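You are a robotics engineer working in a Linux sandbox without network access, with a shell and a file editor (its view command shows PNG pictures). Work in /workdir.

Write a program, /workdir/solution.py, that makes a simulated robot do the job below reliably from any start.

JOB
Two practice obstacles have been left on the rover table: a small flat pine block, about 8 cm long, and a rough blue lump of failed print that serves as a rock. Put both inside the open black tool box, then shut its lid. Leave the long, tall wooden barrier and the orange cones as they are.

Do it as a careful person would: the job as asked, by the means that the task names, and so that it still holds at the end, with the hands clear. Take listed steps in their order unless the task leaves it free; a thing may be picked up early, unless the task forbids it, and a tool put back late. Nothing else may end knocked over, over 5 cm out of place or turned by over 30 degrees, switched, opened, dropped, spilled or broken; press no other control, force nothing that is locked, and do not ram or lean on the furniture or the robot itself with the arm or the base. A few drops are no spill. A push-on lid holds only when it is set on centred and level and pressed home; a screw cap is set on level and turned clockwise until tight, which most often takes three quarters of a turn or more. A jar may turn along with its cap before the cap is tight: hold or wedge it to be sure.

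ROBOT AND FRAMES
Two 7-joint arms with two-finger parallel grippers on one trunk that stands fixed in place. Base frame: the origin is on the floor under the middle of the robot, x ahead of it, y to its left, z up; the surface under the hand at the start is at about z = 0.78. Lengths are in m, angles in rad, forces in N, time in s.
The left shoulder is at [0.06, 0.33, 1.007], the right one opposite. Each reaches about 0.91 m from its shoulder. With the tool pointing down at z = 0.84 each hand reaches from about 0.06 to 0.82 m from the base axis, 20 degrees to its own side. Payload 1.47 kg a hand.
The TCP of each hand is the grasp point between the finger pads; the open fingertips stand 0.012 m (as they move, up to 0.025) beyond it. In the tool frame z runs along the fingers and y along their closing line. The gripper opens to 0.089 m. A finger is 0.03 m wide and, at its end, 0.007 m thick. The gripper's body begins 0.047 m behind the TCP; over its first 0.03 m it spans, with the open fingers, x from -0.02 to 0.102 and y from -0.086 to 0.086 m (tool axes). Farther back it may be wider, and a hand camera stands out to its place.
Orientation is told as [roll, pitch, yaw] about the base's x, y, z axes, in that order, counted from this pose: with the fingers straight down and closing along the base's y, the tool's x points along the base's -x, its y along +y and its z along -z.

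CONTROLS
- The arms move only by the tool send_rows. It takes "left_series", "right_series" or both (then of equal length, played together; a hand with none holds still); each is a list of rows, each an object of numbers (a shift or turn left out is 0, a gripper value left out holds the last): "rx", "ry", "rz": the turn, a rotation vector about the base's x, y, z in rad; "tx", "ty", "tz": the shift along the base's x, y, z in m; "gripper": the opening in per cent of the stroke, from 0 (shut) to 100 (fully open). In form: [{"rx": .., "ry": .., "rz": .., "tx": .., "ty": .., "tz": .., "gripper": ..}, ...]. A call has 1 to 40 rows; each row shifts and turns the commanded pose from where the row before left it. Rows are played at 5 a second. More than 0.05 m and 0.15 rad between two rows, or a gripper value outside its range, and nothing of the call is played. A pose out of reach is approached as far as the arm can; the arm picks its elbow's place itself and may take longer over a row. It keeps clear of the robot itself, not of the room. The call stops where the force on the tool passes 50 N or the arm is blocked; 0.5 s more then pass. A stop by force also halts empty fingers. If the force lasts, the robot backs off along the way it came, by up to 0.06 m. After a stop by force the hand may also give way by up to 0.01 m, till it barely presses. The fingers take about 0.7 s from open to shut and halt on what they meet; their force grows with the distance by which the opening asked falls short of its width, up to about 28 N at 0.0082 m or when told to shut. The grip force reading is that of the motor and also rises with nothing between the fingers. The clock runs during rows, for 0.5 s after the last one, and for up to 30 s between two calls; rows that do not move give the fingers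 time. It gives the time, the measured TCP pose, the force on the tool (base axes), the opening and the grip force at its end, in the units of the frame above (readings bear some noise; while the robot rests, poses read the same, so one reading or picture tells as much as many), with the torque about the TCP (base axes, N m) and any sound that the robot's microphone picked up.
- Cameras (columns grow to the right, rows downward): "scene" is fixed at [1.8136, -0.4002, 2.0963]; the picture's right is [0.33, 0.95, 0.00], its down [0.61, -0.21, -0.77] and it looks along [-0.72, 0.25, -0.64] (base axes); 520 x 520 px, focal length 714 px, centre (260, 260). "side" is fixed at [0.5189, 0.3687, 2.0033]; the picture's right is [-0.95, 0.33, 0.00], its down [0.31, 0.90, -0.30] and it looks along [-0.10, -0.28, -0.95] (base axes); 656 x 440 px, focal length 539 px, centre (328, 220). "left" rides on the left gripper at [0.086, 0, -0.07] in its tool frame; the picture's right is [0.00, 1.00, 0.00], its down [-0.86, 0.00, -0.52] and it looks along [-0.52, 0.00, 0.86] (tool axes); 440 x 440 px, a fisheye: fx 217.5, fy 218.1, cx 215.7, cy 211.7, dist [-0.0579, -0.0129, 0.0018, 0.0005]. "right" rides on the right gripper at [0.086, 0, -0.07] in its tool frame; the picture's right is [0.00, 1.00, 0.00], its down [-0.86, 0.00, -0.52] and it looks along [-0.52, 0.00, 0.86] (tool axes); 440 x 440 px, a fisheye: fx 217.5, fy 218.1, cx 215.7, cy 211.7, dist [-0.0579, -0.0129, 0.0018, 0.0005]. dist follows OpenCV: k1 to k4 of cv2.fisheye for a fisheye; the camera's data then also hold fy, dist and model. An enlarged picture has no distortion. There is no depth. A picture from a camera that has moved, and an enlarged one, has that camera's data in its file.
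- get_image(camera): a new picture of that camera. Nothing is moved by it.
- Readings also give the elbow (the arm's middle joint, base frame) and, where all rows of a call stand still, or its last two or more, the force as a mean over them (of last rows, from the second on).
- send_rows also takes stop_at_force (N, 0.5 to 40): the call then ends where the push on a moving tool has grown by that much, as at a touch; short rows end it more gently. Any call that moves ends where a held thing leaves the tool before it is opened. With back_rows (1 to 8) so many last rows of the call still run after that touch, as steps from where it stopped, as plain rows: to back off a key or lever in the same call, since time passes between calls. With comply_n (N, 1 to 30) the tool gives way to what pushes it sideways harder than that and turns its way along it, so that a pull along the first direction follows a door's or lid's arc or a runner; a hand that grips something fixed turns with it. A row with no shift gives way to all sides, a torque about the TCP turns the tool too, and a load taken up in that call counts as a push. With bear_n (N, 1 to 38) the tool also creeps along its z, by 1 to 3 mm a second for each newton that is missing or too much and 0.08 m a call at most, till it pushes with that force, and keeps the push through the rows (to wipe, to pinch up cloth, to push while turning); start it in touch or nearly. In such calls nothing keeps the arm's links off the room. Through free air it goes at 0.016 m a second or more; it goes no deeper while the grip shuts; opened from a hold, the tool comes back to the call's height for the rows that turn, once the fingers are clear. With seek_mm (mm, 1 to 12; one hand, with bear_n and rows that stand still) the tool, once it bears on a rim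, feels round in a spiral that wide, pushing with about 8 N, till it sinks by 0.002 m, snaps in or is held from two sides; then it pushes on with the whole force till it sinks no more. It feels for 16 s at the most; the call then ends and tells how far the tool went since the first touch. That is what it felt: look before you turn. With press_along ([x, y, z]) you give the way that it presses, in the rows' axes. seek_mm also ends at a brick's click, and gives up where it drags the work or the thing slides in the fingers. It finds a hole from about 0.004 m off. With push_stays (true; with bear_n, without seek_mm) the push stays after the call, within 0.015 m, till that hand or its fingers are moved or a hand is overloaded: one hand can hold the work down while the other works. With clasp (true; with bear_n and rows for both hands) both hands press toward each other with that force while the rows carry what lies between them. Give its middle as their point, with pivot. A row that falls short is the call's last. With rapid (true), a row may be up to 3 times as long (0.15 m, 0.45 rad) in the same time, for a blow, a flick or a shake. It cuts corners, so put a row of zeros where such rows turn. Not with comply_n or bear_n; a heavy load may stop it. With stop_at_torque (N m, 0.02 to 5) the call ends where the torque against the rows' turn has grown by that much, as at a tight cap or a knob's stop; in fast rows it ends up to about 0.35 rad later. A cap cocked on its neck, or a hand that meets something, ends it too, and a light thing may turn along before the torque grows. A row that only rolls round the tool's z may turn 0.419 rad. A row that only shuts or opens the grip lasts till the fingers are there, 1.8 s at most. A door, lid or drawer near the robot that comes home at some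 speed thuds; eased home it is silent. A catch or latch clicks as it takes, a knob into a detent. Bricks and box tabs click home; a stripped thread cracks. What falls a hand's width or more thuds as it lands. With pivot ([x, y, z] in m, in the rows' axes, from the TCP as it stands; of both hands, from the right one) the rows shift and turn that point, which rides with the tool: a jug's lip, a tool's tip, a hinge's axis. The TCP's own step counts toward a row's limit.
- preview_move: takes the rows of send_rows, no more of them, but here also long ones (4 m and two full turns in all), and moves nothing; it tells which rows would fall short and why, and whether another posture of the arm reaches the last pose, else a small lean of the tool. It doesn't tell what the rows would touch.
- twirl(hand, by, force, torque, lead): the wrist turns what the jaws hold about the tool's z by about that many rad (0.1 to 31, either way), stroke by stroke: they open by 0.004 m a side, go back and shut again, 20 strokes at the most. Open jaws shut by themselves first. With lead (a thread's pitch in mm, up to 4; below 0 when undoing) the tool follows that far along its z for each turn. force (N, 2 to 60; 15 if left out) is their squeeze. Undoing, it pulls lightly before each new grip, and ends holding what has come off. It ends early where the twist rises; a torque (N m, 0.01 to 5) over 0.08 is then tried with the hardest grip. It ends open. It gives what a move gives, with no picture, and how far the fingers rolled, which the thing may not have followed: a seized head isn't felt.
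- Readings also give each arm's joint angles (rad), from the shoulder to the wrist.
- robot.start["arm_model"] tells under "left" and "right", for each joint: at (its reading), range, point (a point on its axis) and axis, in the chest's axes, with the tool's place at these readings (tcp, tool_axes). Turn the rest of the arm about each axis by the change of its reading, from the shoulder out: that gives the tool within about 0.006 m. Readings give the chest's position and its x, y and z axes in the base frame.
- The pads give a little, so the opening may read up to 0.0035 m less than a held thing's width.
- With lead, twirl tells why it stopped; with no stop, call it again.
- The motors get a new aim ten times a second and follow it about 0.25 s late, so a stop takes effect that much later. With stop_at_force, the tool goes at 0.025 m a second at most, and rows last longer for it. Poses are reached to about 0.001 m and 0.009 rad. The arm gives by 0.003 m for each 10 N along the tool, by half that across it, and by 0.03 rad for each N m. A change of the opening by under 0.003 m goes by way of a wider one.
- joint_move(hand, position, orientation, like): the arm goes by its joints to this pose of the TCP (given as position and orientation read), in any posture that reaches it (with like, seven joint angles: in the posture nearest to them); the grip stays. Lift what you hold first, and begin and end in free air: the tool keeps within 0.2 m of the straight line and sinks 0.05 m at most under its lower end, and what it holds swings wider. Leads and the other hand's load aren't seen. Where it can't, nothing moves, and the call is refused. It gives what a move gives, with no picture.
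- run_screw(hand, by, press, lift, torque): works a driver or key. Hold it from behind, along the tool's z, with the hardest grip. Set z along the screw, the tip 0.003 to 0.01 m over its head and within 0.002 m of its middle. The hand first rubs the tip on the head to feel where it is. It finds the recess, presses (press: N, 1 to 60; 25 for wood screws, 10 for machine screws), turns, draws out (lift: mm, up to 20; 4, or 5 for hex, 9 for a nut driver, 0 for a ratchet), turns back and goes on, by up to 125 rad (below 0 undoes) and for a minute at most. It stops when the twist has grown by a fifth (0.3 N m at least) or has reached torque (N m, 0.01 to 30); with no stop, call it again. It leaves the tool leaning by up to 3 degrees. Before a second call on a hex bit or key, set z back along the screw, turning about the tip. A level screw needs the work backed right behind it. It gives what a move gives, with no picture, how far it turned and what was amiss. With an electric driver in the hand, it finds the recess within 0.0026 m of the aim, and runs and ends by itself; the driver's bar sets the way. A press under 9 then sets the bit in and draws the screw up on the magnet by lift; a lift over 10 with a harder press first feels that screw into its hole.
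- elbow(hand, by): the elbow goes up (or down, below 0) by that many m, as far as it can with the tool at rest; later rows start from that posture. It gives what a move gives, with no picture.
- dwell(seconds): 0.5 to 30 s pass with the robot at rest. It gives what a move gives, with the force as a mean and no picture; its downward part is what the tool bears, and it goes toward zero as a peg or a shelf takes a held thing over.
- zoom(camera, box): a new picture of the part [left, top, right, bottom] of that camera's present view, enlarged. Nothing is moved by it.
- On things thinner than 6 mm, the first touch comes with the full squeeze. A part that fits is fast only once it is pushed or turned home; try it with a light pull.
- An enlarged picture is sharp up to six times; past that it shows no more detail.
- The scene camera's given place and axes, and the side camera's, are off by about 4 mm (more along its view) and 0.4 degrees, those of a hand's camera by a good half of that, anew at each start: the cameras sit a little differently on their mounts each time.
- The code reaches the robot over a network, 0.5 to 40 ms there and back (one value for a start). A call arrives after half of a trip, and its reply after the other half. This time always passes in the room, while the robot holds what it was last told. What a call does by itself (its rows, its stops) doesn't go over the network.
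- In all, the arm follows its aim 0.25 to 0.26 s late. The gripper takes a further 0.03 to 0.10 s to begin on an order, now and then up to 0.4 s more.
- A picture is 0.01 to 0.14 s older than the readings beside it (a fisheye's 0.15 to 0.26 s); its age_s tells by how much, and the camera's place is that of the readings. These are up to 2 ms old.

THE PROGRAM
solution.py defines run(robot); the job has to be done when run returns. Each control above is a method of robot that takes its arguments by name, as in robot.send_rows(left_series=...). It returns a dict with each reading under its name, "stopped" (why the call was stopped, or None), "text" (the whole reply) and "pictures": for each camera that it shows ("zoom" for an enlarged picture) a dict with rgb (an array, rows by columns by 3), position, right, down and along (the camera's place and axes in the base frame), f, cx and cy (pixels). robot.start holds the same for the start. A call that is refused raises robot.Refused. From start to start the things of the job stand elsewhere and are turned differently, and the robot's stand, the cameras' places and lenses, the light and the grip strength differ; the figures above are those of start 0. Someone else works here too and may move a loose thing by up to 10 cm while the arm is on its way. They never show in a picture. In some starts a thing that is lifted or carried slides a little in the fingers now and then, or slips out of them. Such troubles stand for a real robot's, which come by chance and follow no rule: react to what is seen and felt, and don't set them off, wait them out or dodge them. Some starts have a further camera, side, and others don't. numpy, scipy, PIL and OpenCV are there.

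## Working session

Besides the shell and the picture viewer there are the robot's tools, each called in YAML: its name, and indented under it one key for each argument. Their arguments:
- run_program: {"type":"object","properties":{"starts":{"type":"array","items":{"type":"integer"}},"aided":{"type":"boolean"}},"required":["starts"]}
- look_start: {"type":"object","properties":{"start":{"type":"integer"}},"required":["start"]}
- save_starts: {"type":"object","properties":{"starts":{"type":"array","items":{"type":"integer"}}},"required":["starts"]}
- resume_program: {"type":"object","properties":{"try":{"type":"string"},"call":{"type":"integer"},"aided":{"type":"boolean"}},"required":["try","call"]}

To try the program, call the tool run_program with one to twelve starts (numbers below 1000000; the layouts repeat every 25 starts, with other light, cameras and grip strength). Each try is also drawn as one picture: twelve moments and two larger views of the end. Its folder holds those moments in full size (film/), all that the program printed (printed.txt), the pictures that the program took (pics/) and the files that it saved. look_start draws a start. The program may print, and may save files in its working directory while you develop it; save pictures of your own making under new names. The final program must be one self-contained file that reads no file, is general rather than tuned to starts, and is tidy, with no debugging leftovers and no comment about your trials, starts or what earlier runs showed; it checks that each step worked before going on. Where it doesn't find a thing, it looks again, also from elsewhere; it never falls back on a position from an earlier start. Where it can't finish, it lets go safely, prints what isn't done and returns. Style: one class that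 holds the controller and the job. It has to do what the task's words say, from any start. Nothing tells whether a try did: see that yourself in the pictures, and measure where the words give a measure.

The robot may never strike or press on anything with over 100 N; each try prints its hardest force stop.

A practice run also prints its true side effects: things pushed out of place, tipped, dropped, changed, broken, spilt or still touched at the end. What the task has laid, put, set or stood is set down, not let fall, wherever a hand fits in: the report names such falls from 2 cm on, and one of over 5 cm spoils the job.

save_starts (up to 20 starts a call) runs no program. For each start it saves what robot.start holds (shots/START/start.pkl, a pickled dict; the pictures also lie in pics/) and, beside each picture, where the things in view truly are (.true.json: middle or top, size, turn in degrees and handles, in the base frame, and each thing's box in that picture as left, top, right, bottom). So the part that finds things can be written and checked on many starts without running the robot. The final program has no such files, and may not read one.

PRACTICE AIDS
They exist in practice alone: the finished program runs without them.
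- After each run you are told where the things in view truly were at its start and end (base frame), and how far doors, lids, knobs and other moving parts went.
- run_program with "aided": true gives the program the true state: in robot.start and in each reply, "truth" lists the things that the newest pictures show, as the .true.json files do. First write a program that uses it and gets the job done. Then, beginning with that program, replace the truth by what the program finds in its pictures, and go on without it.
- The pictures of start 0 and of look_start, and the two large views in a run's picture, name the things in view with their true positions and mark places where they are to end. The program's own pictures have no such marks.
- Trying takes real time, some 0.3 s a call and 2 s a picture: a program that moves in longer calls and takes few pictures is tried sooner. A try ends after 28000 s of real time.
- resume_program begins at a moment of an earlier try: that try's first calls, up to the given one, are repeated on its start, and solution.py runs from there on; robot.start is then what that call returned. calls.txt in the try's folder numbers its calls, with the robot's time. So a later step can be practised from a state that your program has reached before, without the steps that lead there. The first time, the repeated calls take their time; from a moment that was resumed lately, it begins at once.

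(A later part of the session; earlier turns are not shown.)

View /workdir/view/f43.png

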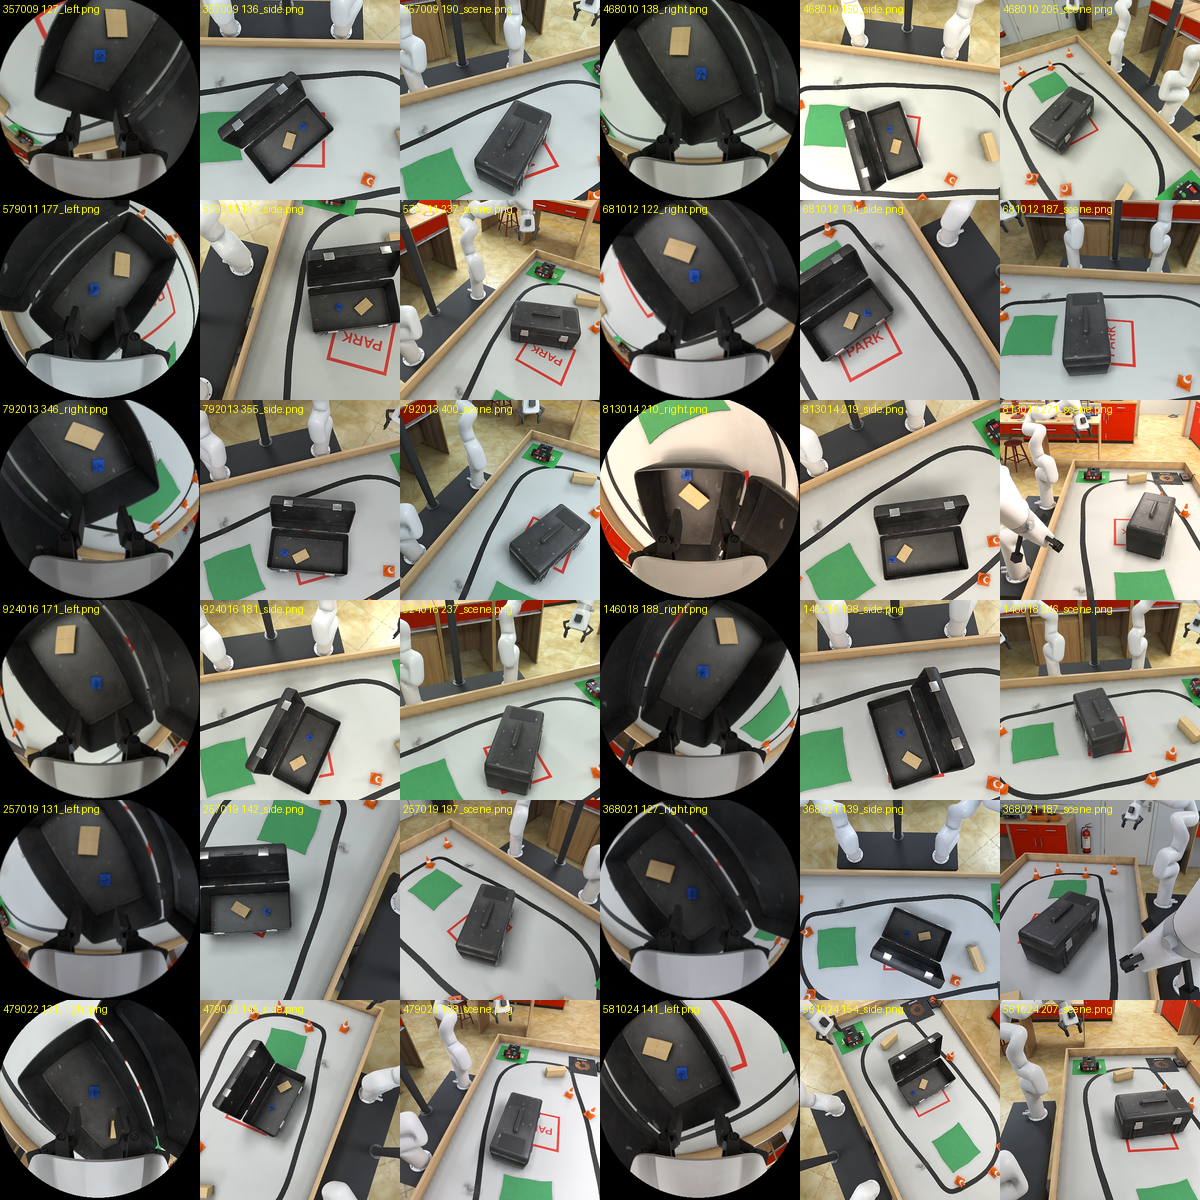

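View /workdir/runs/043_start792013/film.png

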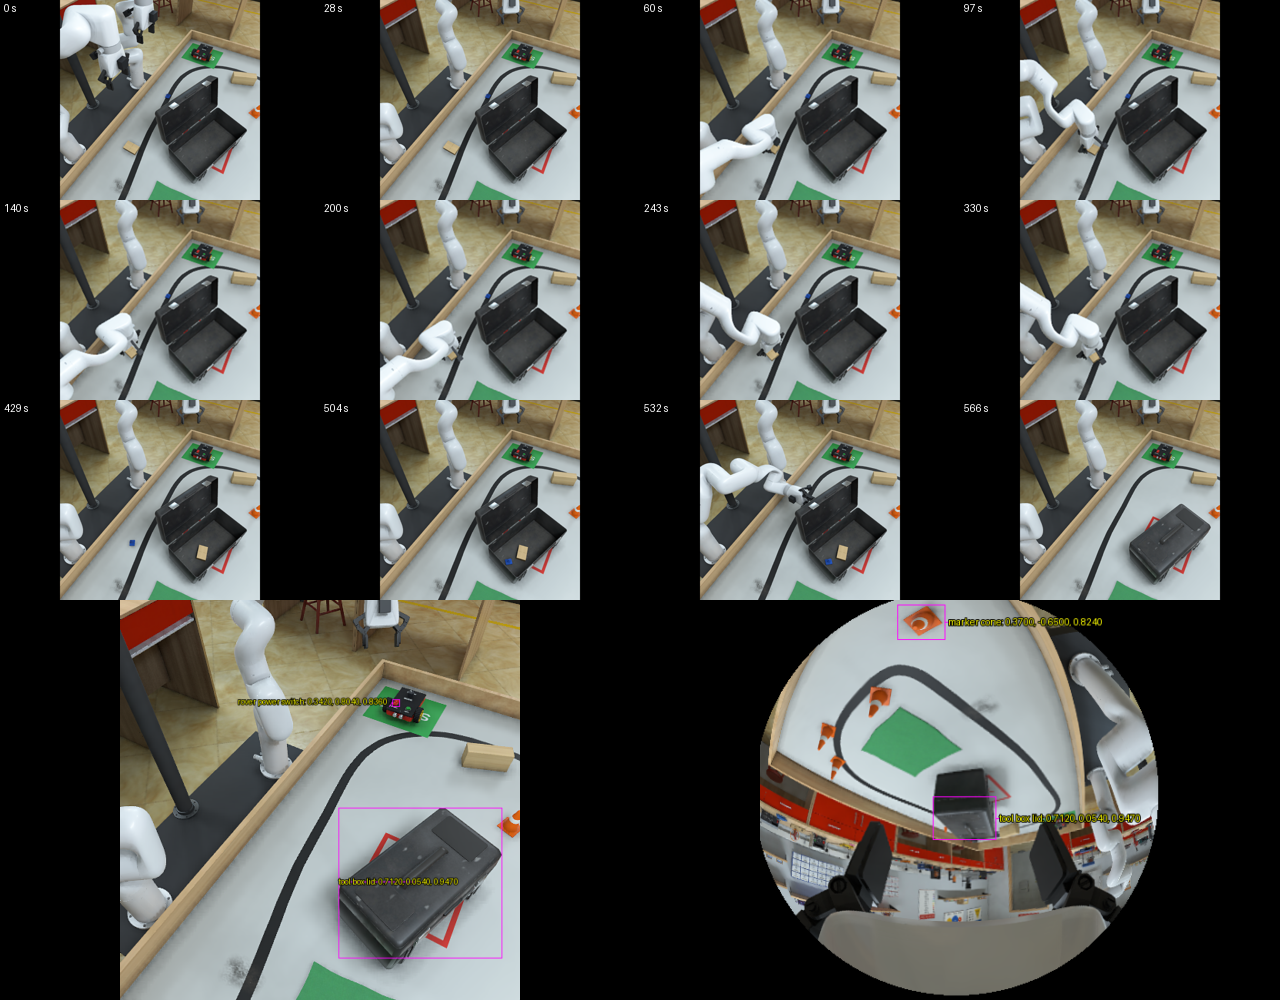

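run_program:
  starts: [611000,722001,833002,944003,155004,266005,377006,488007,599008,612015,723020,834023]

```text
start 611000: the program ran to its end; ended at 272 s after 180 calls; force stops 0; side effects: none; picture: runs/044_start611000/film.png
truly, at the start (base frame, m): pine block middle [0.39, -0.2, 0.789], turned 180.0 degrees; tool box top [0.709, 0.054, 0.784], turned 132.0 degrees; failed print middle [0.342, 0.334, 0.792], turned 178.0 degrees; tool box lid middle [0.578, -0.062, 0.997], turned to 105.0 degrees (shut 0.0, open 105.0)
truly, at the end (base frame, m): tool box lid middle [0.708, 0.052, 0.947], turned to -0.0 degrees (shut 0.0, open 105.0); rover power switch middle [0.392, 0.754, 0.836], turned to -12.0 degrees (shut -12.0, open 12.0); rover go button middle [0.45, 0.745, 0.838], slid to -0.0 (shut 0.0, open 0.003); marker cone middle [0.42, -0.7, 0.824], turned -95.0 degrees; rover right wheel middle [0.357, 0.76, 0.812], turned to 0.0 degrees (shut 0.0, open 360.0); rover mode dial middle [0.425, 0.835, 0.844], turned to 0.0 degrees (shut 0.0, open 60.0); rover middle [0.425, 0.789, 0.807], turned 0.0 degrees
truly, parts that move: tool box lid turns from 0 (shut) to 105 (open) degrees: 105 at the start, -0 to 105 on the way, -0 at the end; rover power switch turns from -12 (shut) to 12 (open) degrees: -12 at the start, -12 to -12 on the way, -12 at the end; rover go button slides from 0 (shut) to 3 (open) mm: -0 at the start, -0 to -0 on the way, -0 at the end; rover right wheel turns from 0 (shut) to 360 (open) degrees: 0 at the start, 0 to 0 on the way, 0 at the end; rover mode dial turns from 0 (shut) to 60 (open) degrees: 0 at the start, 0 to 0 on the way, 0 at the end; rover left wheel turns from 0 (shut) to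 360 (open) degrees: 0 at the start, 0 to 0 on the way, 0 at the end
Both things are in the tool box and its lid is shut.

start 722001: the program ran to its end; ended at 297 s after 207 calls; force stops 0; side effects: none; picture: runs/044_start722001/film.png
truly, at the start (base frame, m): pine block middle [0.34, -0.25, 0.789], turned -180.0 degrees; tool box top [0.732, -0.008, 0.784], turned 39.0 degrees; failed print middle [0.385, 0.202, 0.792], turned -77.0 degrees; tool box lid middle [0.623, 0.129, 0.997], turned to 105.0 degrees (shut 0.0, open 105.0)
truly, at the end (base frame, m): tool box lid middle [0.731, -0.009, 0.947], turned to -0.0 degrees (shut 0.0, open 105.0); rover power switch middle [0.342, 0.704, 0.836], turned to -12.0 degrees (shut -12.0, open 12.0); rover go button middle [0.4, 0.695, 0.838], slid to -0.0 (shut 0.0, open 0.003); rover right wheel middle [0.307, 0.71, 0.812], turned to 0.0 degrees (shut 0.0, open 360.0); rover mode dial middle [0.375, 0.785, 0.844], turned to 0.0 degrees (shut 0.0, open 60.0); rover middle [0.375, 0.739, 0.807], turned 0.0 degrees; rover left wheel middle [0.443, 0.71, 0.812], turned to 0.0 degrees (shut 0.0, open 360.0); marker cone middle [0.37, -0.75, 0.824], turned -95.0 degrees
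truly, parts that move: tool box lid turns from 0 (shut) to 105 (open) degrees: 105 at the start, -0 to 105 on the way, -0 at the end; rover go button slides from 0 (shut) to 3 (open) mm: -0 at the start, -0 to -0 on the way, -0 at the end; rover power switch turns from -12 (shut) to 12 (open) degrees: -12 at the start, -12 to -12 on the way, -12 at the end; rover right wheel turns from 0 (shut) to 360 (open) degrees: 0 at the start, 0 to 0 on the way, 0 at the end; rover left wheel turns from 0 (shut) to 360 (open) degrees: 0 at the start, 0 to 0 on the way, 0 at the end; rover mode dial turns from 0 (shut) to 60 (open) degrees: 0 at the start, 0 to 0 on the way, 0 at the end
The pine block is not in the fingers; looking for it again.
Both things are in the tool box and its lid is shut.

start 833002: the program ran to its end; ended at 756 s after 388 calls; force stops 0; side effects: none; picture: runs/044_start833002/film.png
truly, at the start (base frame, m): pine block middle [0.39, -0.15, 0.789], turned 180.0 degrees; tool box top [0.666, 0.186, 0.784], turned 112.0 degrees; failed print middle [0.28, 0.247, 0.792], turned 156.0 degrees; tool box lid middle [0.504, 0.121, 0.997], turned to 105.0 degrees (shut 0.0, open 105.0)
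truly, at the end (base frame, m): tool box lid middle [0.67, 0.189, 0.947], turned to -0.0 degrees (shut 0.0, open 105.0); marker cone middle [0.42, -0.65, 0.824], turned -95.0 degrees; rover power switch middle [0.392, 0.804, 0.836], turned to -12.0 degrees (shut -12.0, open 12.0); rover go button middle [0.45, 0.795, 0.838], slid to -0.0 (shut 0.0, open 0.003)
truly, parts that move: tool box lid turns from 0 (shut) to 105 (open) degrees: 105 at the start, -0 to 105 on the way, -0 at the end; rover power switch turns from -12 (shut) to 12 (open) degrees: -12 at the start, -12 to -12 on the way, -12 at the end; rover go button slides from 0 (shut) to 3 (open) mm: -0 at the start, -0 to -0 on the way, -0 at the end; rover left wheel turns from 0 (shut) to 360 (open) degrees: 0 at the start, 0 to 0 on the way, 0 at the end; rover right wheel turns from 0 (shut) to 360 (open) degrees: 0 at the start, 0 to 0 on the way, 0 at the end; rover mode dial turns from 0 (shut) to 60 (open) degrees: 0 at the start, 0 to 0 on the way, 0 at the end
The blue lump is not in the fingers; looking for it again.
Both things are in the tool box and its lid is shut.

start 944003: the program ran to its end; ended at 670 s after 345 calls; force stops 0; side effects: none; picture: runs/044_start944003/film.png
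truly, at the start (base frame, m): pine block middle [0.34, -0.2, 0.789], turned -180.0 degrees; tool box top [0.748, 0.037, 0.784], turned 84.0 degrees; failed print middle [0.373, 0.223, 0.792], turned 65.0 degrees; tool box lid middle [0.574, 0.056, 0.997], turned to 105.0 degrees (shut 0.0, open 105.0)
truly, at the end (base frame, m): tool box lid middle [0.749, 0.035, 0.947], turned to -0.0 degrees (shut 0.0, open 105.0); rover power switch middle [0.342, 0.754, 0.836], turned to -12.0 degrees (shut -12.0, open 12.0); rover go button middle [0.4, 0.745, 0.838], slid to -0.0 (shut 0.0, open 0.003); marker cone middle [0.37, -0.7, 0.824], turned -95.0 degrees; rover right wheel middle [0.307, 0.76, 0.812], turned to 0.0 degrees (shut 0.0, open 360.0); rover mode dial middle [0.375, 0.835, 0.844], turned to 0.0 degrees (shut 0.0, open 60.0); rover middle [0.375, 0.789, 0.807], turned 0.0 degrees; rover left wheel middle [0.443, 0.76, 0.812], turned to 0.0 degrees (shut 0.0, open 360.0)
truly, parts that move: tool box lid turns from 0 (shut) to 105 (open) degrees: 105 at the start, 0 to 105 on the way, -0 at the end; rover go button slides from 0 (shut) to 3 (open) mm: -0 at the start, -0 to -0 on the way, -0 at the end; rover power switch turns from -12 (shut) to 12 (open) degrees: -12 at the start, -12 to -12 on the way, -12 at the end; rover right wheel turns from 0 (shut) to 360 (open) degrees: 0 at the start, 0 to 0 on the way, 0 at the end; rover mode dial turns from 0 (shut) to 60 (open) degrees: 0 at the start, 0 to 0 on the way, 0 at the end; rover left wheel turns from 0 (shut) to 360 (open) degrees: 0 at the start, 0 to 0 on the way, 0 at the end
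The blue lump is not in the fingers; looking for it again.
The blue lump is not in the fingers; looking for it again.
The blue lump is not in the fingers; looking for it again.
Both things are in the tool box and its lid is shut.

start 155004: the program ran to its end; ended at 243 s after 178 calls; force stops 0; side effects: none; picture: runs/044_start155004/film.png
truly, at the start (base frame, m): pine block middle [0.34, -0.2, 0.789], turned -180.0 degrees; tool box top [0.711, -0.002, 0.784], turned -10.0 degrees; failed print middle [0.421, 0.294, 0.792], turned 153.0 degrees; tool box lid middle [0.741, 0.17, 0.997], turned to 105.0 degrees (shut 0.0, open 105.0)
truly, at the end (base frame, m): tool box lid middle [0.71, -0.001, 0.947], turned to -0.0 degrees (shut 0.0, open 105.0); rover power switch middle [0.342, 0.754, 0.836], turned to -12.0 degrees (shut -12.0, open 12.0); rover go button middle [0.4, 0.745, 0.838], slid to -0.0 (shut 0.0, open 0.003); marker cone middle [0.37, -0.7, 0.824], turned -95.0 degrees; rover right wheel middle [0.307, 0.76, 0.812], turned to 0.0 degrees (shut 0.0, open 360.0); rover mode dial middle [0.375, 0.835, 0.844], turned to 0.0 degrees (shut 0.0, open 60.0); rover middle [0.375, 0.789, 0.807], turned 0.0 degrees; rover left wheel middle [0.443, 0.76, 0.812], turned to 0.0 degrees (shut 0.0, open 360.0)
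truly, parts that move: tool box lid turns from 0 (shut) to 105 (open) degrees: 105 at the start, -0 to 105 on the way, -0 at the end; rover go button slides from 0 (shut) to 3 (open) mm: -0 at the start, -0 to -0 on the way, -0 at the end; rover power switch turns from -12 (shut) to 12 (open) degrees: -12 at the start, -12 to -12 on the way, -12 at the end; rover right wheel turns from 0 (shut) to 360 (open) degrees: 0 at the start, 0 to 0 on the way, 0 at the end; rover mode dial turns from 0 (shut) to 60 (open) degrees: 0 at the start, 0 to 0 on the way, 0 at the end; rover left wheel turns from 0 (shut) to 360 (open) degrees: 0 at the start, 0 to 0 on the way, 0 at the end
Both things are in the tool box and its lid is shut.

start 266005: the program ran to its end; ended at 352 s after 234 calls; force stops 0; side effects: none; picture: runs/044_start266005/film.png
truly, at the start (base frame, m): pine block middle [0.34, -0.2, 0.789], turned 180.0 degrees; tool box top [0.643, -0.022, 0.784], turned 19.0 degrees; failed print middle [0.302, 0.21, 0.792], turned 7.0 degrees; tool box lid middle [0.586, 0.143, 0.997], turned to 105.0 degrees (shut 0.0, open 105.0)
truly, at the end (base frame, m): tool box lid middle [0.644, -0.026, 0.947], turned to -0.0 degrees (shut 0.0, open 105.0); rover power switch middle [0.342, 0.754, 0.836], turned to -12.0 degrees (shut -12.0, open 12.0); rover go button middle [0.4, 0.745, 0.838], slid to -0.0 (shut 0.0, open 0.003); marker cone middle [0.37, -0.7, 0.824], turned -95.0 degrees; rover right wheel middle [0.307, 0.76, 0.812], turned to 0.0 degrees (shut 0.0, open 360.0); rover mode dial middle [0.375, 0.835, 0.844], turned to 0.0 degrees (shut 0.0, open 60.0); rover middle [0.375, 0.789, 0.807], turned 0.0 degrees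; rover left wheel middle [0.443, 0.76, 0.812], turned to 0.0 degrees (shut 0.0, open 360.0)
truly, parts that move: tool box lid turns from 0 (shut) to 105 (open) degrees: 105 at the start, -0 to 105 on the way, -0 at the end; rover go button slides from 0 (shut) to 3 (open) mm: -0 at the start, -0 to -0 on the way, -0 at the end; rover power switch turns from -12 (shut) to 12 (open) degrees: -12 at the start, -12 to -12 on the way, -12 at the end; rover right wheel turns from 0 (shut) to 360 (open) degrees: 0 at the start, 0 to 0 on the way, 0 at the end; rover mode dial turns from 0 (shut) to 60 (open) degrees: 0 at the start, 0 to 0 on the way, 0 at the end; rover left wheel turns from 0 (shut) to 360 (open) degrees: 0 at the start, 0 to 0 on the way, 0 at the end
The pine block is not in the fingers; looking for it again.
The pine block is not in the fingers; looking for it again.
Both things are in the tool box and its lid is shut.

start 377006: the program ran to its end; ended at 233 s after 171 calls; force stops 0; side effects: none; picture: runs/044_start377006/film.png
truly, at the start (base frame, m): pine block middle [0.34, -0.2, 0.789], turned 180.0 degrees; tool box top [0.755, 0.032, 0.784], turned 8.0 degrees; failed print middle [0.386, 0.217, 0.792], turned -50.0 degrees; tool box lid middle [0.73, 0.204, 0.997], turned to 105.0 degrees (shut 0.0, open 105.0)
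truly, at the end (base frame, m): tool box lid middle [0.753, 0.032, 0.947], turned to -0.0 degrees (shut 0.0, open 105.0); rover power switch middle [0.342, 0.754, 0.836], turned to -12.0 degrees (shut -12.0, open 12.0); rover go button middle [0.4, 0.745, 0.838], slid to -0.0 (shut 0.0, open 0.003); marker cone middle [0.37, -0.7, 0.824], turned -95.0 degrees; rover right wheel middle [0.307, 0.76, 0.812], turned to 0.0 degrees (shut 0.0, open 360.0); rover mode dial middle [0.375, 0.835, 0.844], turned to 0.0 degrees (shut 0.0, open 60.0); rover middle [0.375, 0.789, 0.807], turned 0.0 degrees; rover left wheel middle [0.443, 0.76, 0.812], turned to 0.0 degrees (shut 0.0, open 360.0)
truly, parts that move: tool box lid turns from 0 (shut) to 105 (open) degrees: 105 at the start, -0 to 105 on the way, -0 at the end; rover go button slides from 0 (shut) to 3 (open) mm: -0 at the start, -0 to -0 on the way, -0 at the end; rover power switch turns from -12 (shut) to 12 (open) degrees: -12 at the start, -12 to -12 on the way, -12 at the end; rover right wheel turns from 0 (shut) to 360 (open) degrees: 0 at the start, 0 to 0 on the way, 0 at the end; rover mode dial turns from 0 (shut) to 60 (open) degrees: 0 at the start, 0 to 0 on the way, 0 at the end; rover left wheel turns from 0 (shut) to 360 (open) degrees: 0 at the start, 0 to 0 on the way, 0 at the end
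Both things are in the tool box and its lid is shut.

start 488007: the program ran to its end; ended at 255 s after 178 calls; force stops 0; side effects: none; picture: runs/044_start488007/film.png
truly, at the start (base frame, m): pine block middle [0.34, -0.2, 0.789], turned 180.0 degrees; tool box top [0.677, -0.059, 0.784], turned 161.0 degrees; failed print middle [0.256, 0.287, 0.792], turned 36.0 degrees; tool box lid middle [0.619, -0.224, 0.997], turned to 105.0 degrees (shut 0.0, open 105.0)
truly, at the end (base frame, m): tool box lid middle [0.675, -0.062, 0.947], turned to -0.0 degrees (shut 0.0, open 105.0); rover power switch middle [0.342, 0.754, 0.836], turned to -12.0 degrees (shut -12.0, open 12.0); rover go button middle [0.4, 0.745, 0.838], slid to -0.0 (shut 0.0, open 0.003); marker cone middle [0.37, -0.7, 0.824], turned -95.0 degrees; rover right wheel middle [0.307, 0.76, 0.812], turned to 0.0 degrees (shut 0.0, open 360.0); rover middle [0.375, 0.789, 0.807], turned 0.0 degrees; rover left wheel middle [0.443, 0.76, 0.812], turned to 0.0 degrees (shut 0.0, open 360.0)
truly, parts that move: tool box lid turns from 0 (shut) to 105 (open) degrees: 105 at the start, -0 to 105 on the way, -0 at the end; rover go button slides from 0 (shut) to 3 (open) mm: -0 at the start, -0 to -0 on the way, -0 at the end; rover power switch turns from -12 (shut) to 12 (open) degrees: -12 at the start, -12 to -12 on the way, -12 at the end; rover right wheel turns from 0 (shut) to 360 (open) degrees: 0 at the start, 0 to 0 on the way, 0 at the end; rover mode dial turns from 0 (shut) to 60 (open) degrees: 0 at the start, 0 to 0 on the way, 0 at the end; rover left wheel turns from 0 (shut) to 360 (open) degrees: 0 at the start, 0 to 0 on the way, 0 at the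 end
Both things are in the tool box and its lid is shut.

start 599008: the program ran to its end; ended at 468 s after 260 calls; force stops 0; side effects: none; picture: runs/044_start599008/film.png
truly, at the start (base frame, m): pine block middle [0.39, -0.25, 0.789], turned 180.0 degrees; tool box top [0.751, 0.042, 0.784], turned 105.0 degrees; failed print middle [0.271, 0.303, 0.792], turned -175.0 degrees; tool box lid middle [0.583, -0.005, 0.997], turned to 105.0 degrees (shut 0.0, open 105.0)
truly, at the end (base frame, m): tool box lid middle [0.751, 0.042, 0.947], turned to -0.0 degrees (shut 0.0, open 105.0); rover power switch middle [0.392, 0.704, 0.836], turned to -12.0 degrees (shut -12.0, open 12.0); rover go button middle [0.45, 0.695, 0.838], slid to -0.0 (shut 0.0, open 0.003); rover right wheel middle [0.357, 0.71, 0.812], turned to 0.0 degrees (shut 0.0, open 360.0); rover mode dial middle [0.425, 0.785, 0.844], turned to 0.0 degrees (shut 0.0, open 60.0); rover middle [0.425, 0.739, 0.807], turned 0.0 degrees; marker cone middle [0.42, -0.75, 0.824], turned -95.0 degrees; rover left wheel middle [0.493, 0.71, 0.812], turned to 0.0 degrees (shut 0.0, open 360.0)
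truly, parts that move: tool box lid turns from 0 (shut) to 105 (open) degrees: 105 at the start, -0 to 105 on the way, -0 at the end; rover go button slides from 0 (shut) to 3 (open) mm: -0 at the start, -0 to -0 on the way, -0 at the end; rover power switch turns from -12 (shut) to 12 (open) degrees: -12 at the start, -12 to -12 on the way, -12 at the end; rover right wheel turns from 0 (shut) to 360 (open) degrees: 0 at the start, 0 to 0 on the way, 0 at the end; rover mode dial turns from 0 (shut) to 60 (open) degrees: 0 at the start, 0 to 0 on the way, 0 at the end; rover left wheel turns from 0 (shut) to 360 (open) degrees: 0 at the start, 0 to 0 on the way, 0 at the end
The blue lump is not in the fingers; looking for it again.
Both things are in the tool box and its lid is shut.

start 612015: the program ran to its end; ended at 291 s after 184 calls; force stops 0; side effects: none; picture: runs/044_start612015/film.png
truly, at the start (base frame, m): pine block middle [0.39, -0.2, 0.789], turned -180.0 degrees; tool box top [0.722, 0.055, 0.784], turned -155.0 degrees; failed print middle [0.285, 0.277, 0.792], turned -70.0 degrees; tool box lid middle [0.796, -0.103, 0.997], turned to 105.0 degrees (shut 0.0, open 105.0)
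truly, at the end (base frame, m): tool box lid middle [0.721, 0.056, 0.947], turned to -0.0 degrees (shut 0.0, open 105.0); rover power switch middle [0.392, 0.754, 0.836], turned to -12.0 degrees (shut -12.0, open 12.0); rover go button middle [0.45, 0.745, 0.838], slid to -0.0 (shut 0.0, open 0.003); marker cone middle [0.42, -0.7, 0.824], turned -95.0 degrees; rover right wheel middle [0.357, 0.76, 0.812], turned to 0.0 degrees (shut 0.0, open 360.0); rover mode dial middle [0.425, 0.835, 0.844], turned to 0.0 degrees (shut 0.0, open 60.0); rover middle [0.425, 0.789, 0.807], turned 0.0 degrees
truly, parts that move: tool box lid turns from 0 (shut) to 105 (open) degrees: 105 at the start, -0 to 105 on the way, -0 at the end; rover power switch turns from -12 (shut) to 12 (open) degrees: -12 at the start, -12 to -12 on the way, -12 at the end; rover go button slides from 0 (shut) to 3 (open) mm: -0 at the start, -0 to -0 on the way, -0 at the end; rover right wheel turns from 0 (shut) to 360 (open) degrees: 0 at the start, 0 to 0 on the way, 0 at the end; rover mode dial turns from 0 (shut) to 60 (open) degrees: 0 at the start, 0 to 0 on the way, 0 at the end; rover left wheel turns from 0 (shut) to 360 (open) degrees: 0 at the start, 0 to 0 on the way, 0 at the end
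Both things are in the tool box and its lid is shut.

start 723020: the program ran to its end; ended at 272 s after 178 calls; force stops 0; side effects: none; picture: runs/044_start723020/film.png
truly, at the start (base frame, m): pine block middle [0.34, -0.2, 0.789], turned 180.0 degrees; tool box top [0.642, 0.094, 0.784], turned 71.0 degrees; failed print middle [0.25, 0.229, 0.792], turned -152.0 degrees; tool box lid middle [0.477, 0.151, 0.997], turned to 105.0 degrees (shut 0.0, open 105.0)
truly, at the end (base frame, m): tool box lid middle [0.641, 0.097, 0.947], turned to -0.0 degrees (shut 0.0, open 105.0); rover power switch middle [0.342, 0.754, 0.836], turned to -12.0 degrees (shut -12.0, open 12.0); rover go button middle [0.4, 0.745, 0.838], slid to -0.0 (shut 0.0, open 0.003); marker cone middle [0.37, -0.7, 0.824], turned -95.0 degrees; rover right wheel middle [0.307, 0.76, 0.812], turned to 0.0 degrees (shut 0.0, open 360.0); rover mode dial middle [0.375, 0.835, 0.844], turned to 0.0 degrees (shut 0.0, open 60.0); rover middle [0.375, 0.789, 0.807], turned 0.0 degrees; rover left wheel middle [0.443, 0.76, 0.812], turned to 0.0 degrees (shut 0.0, open 360.0)
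truly, parts that move: tool box lid turns from 0 (shut) to 105 (open) degrees: 105 at the start, -0 to 105 on the way, -0 at the end; rover go button slides from 0 (shut) to 3 (open) mm: -0 at the start, -0 to -0 on the way, -0 at the end; rover power switch turns from -12 (shut) to 12 (open) degrees: -12 at the start, -12 to -12 on the way, -12 at the end; rover right wheel turns from 0 (shut) to 360 (open) degrees: 0 at the start, 0 to 0 on the way, 0 at the end; rover mode dial turns from 0 (shut) to 60 (open) degrees: 0 at the start, 0 to 0 on the way, 0 at the end; rover left wheel turns from 0 (shut) to 360 (open) degrees: 0 at the start, 0 to 0 on the way, 0 at the end
Both things are in the tool box and its lid is shut.

start 834023: the program ran to its end; ended at 335 s after 221 calls; force stops 0; side effects: none; picture: runs/044_start834023/film.png
truly, at the start (base frame, m): pine block middle [0.34, -0.25, 0.789], turned 180.0 degrees; tool box top [0.776, -0.008, 0.784], turned -179.0 degrees; failed print middle [0.395, 0.097, 0.792], turned -72.0 degrees; tool box lid middle [0.778, -0.183, 0.997], turned to 105.0 degrees (shut 0.0, open 105.0)
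truly, at the end (base frame, m): tool box lid middle [0.774, -0.011, 0.947], turned to -0.0 degrees (shut 0.0, open 105.0); rover power switch middle [0.342, 0.704, 0.836], turned to -12.0 degrees (shut -12.0, open 12.0); rover go button middle [0.4, 0.695, 0.838], slid to -0.0 (shut 0.0, open 0.003); rover right wheel middle [0.307, 0.71, 0.812], turned to 0.0 degrees (shut 0.0, open 360.0); rover mode dial middle [0.375, 0.785, 0.844], turned to 0.0 degrees (shut 0.0, open 60.0); rover middle [0.375, 0.739, 0.807], turned 0.0 degrees; rover left wheel middle [0.443, 0.71, 0.812], turned to 0.0 degrees (shut 0.0, open 360.0); marker cone middle [0.37, -0.75, 0.824], turned -95.0 degrees
truly, parts that move: tool box lid turns from 0 (shut) to 105 (open) degrees: 105 at the start, -0 to 105 on the way, -0 at the end; rover go button slides from 0 (shut) to 3 (open) mm: -0 at the start, -0 to -0 on the way, -0 at the end; rover power switch turns from -12 (shut) to 12 (open) degrees: -12 at the start, -12 to -12 on the way, -12 at the end; rover right wheel turns from 0 (shut) to 360 (open) degrees: 0 at the start, 0 to 0 on the way, 0 at the end; rover mode dial turns from 0 (shut) to 60 (open) degrees: 0 at the start, 0 to 0 on the way, 0 at the end; rover left wheel turns from 0 (shut) to 360 (open) degrees: 0 at the start, 0 to 0 on the way, 0 at the end
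The pine block is not in the fingers; looking for it again.
The pine block is not in the fingers; looking for it again.
Both things are in the tool box and its lid is shut.
```

```bash
cd /workdir; export OMP_NUM_THREADS=1 OPENBLAS_NUM_THREADS=1; python dev/sheet.py view/f44.png runs/044_start{611000,722001,833002,944003,155004,266005,377006,488007,599008,612015,723020,834023}; rm -rf __pycache__; echo "losses: $(cat runs/04[34]_*/printed.txt | grep -c 'not in the fingers') in $(grep -l 'not in the fingers' runs/04[34]_*/printed.txt | wc -l) tries"; cat runs/04[34]_*/printed.txt | sort | uniq -c; md5sum solution.py runs/043_start357009/solution.py runs/044_start611000/solution.py; cp solution.py dev/old/v26/solution.py
```

```text
losses: 21 in 11 tries
     24 Both things are in the tool box and its lid is shut.
      7 The blue lump is not in the fingers; looking for it again.
     14 The pine block is not in the fingers; looking for it again.
00a29047592eeb01663bcac7d66c165d  solution.py
00a29047592eeb01663bcac7d66c165d  runs/043_start357009/solution.py
00a29047592eeb01663bcac7d66c165d  runs/044_start611000/solution.py
```

View /workdir/view/f44.png

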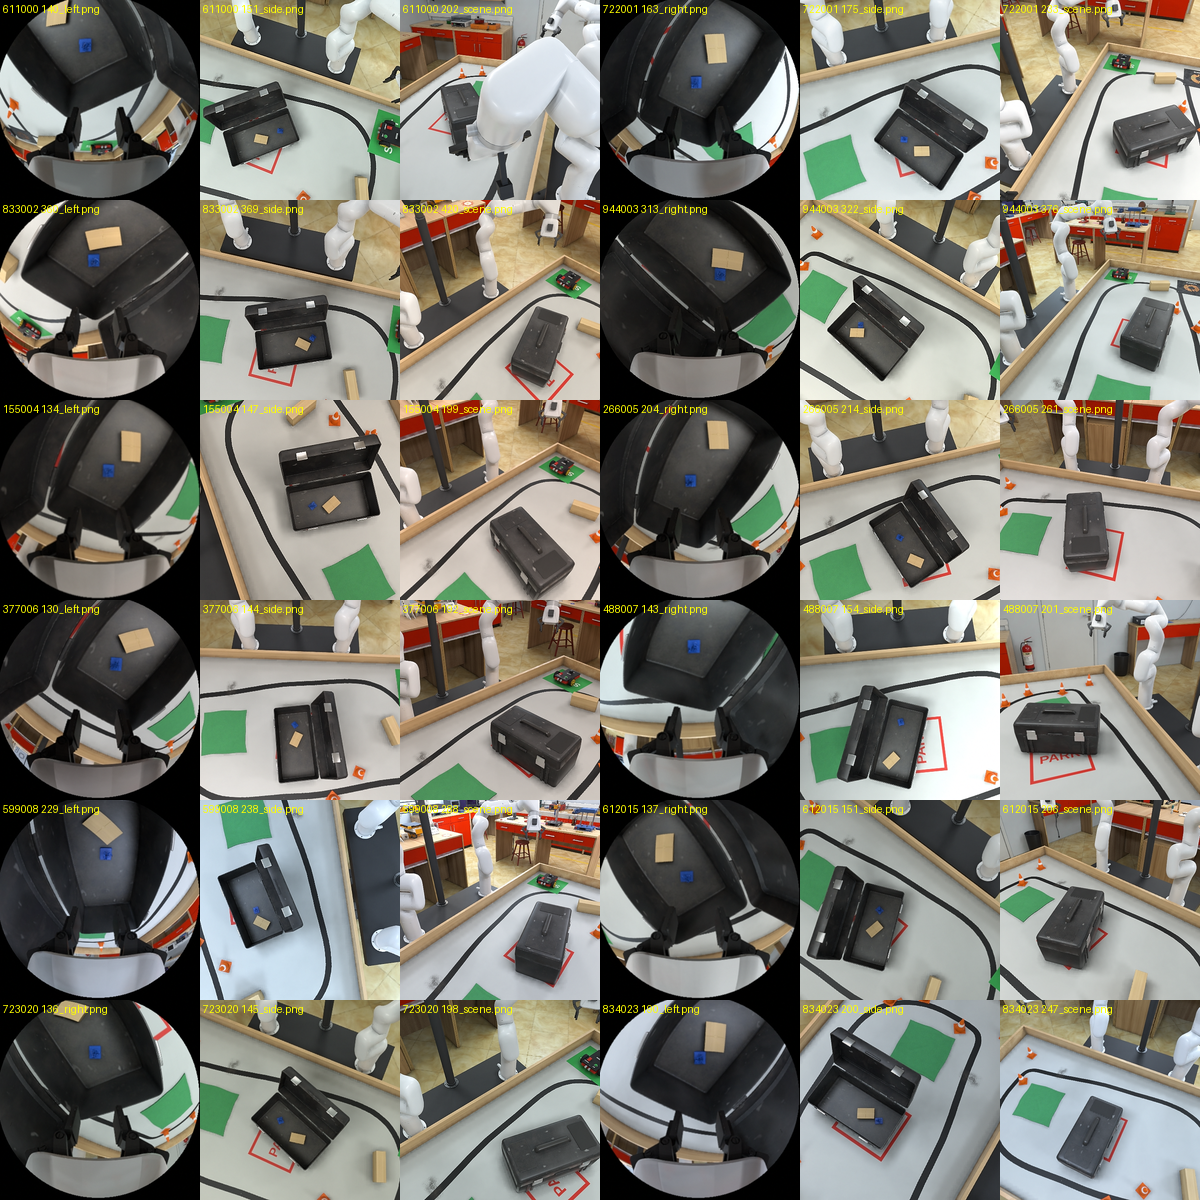

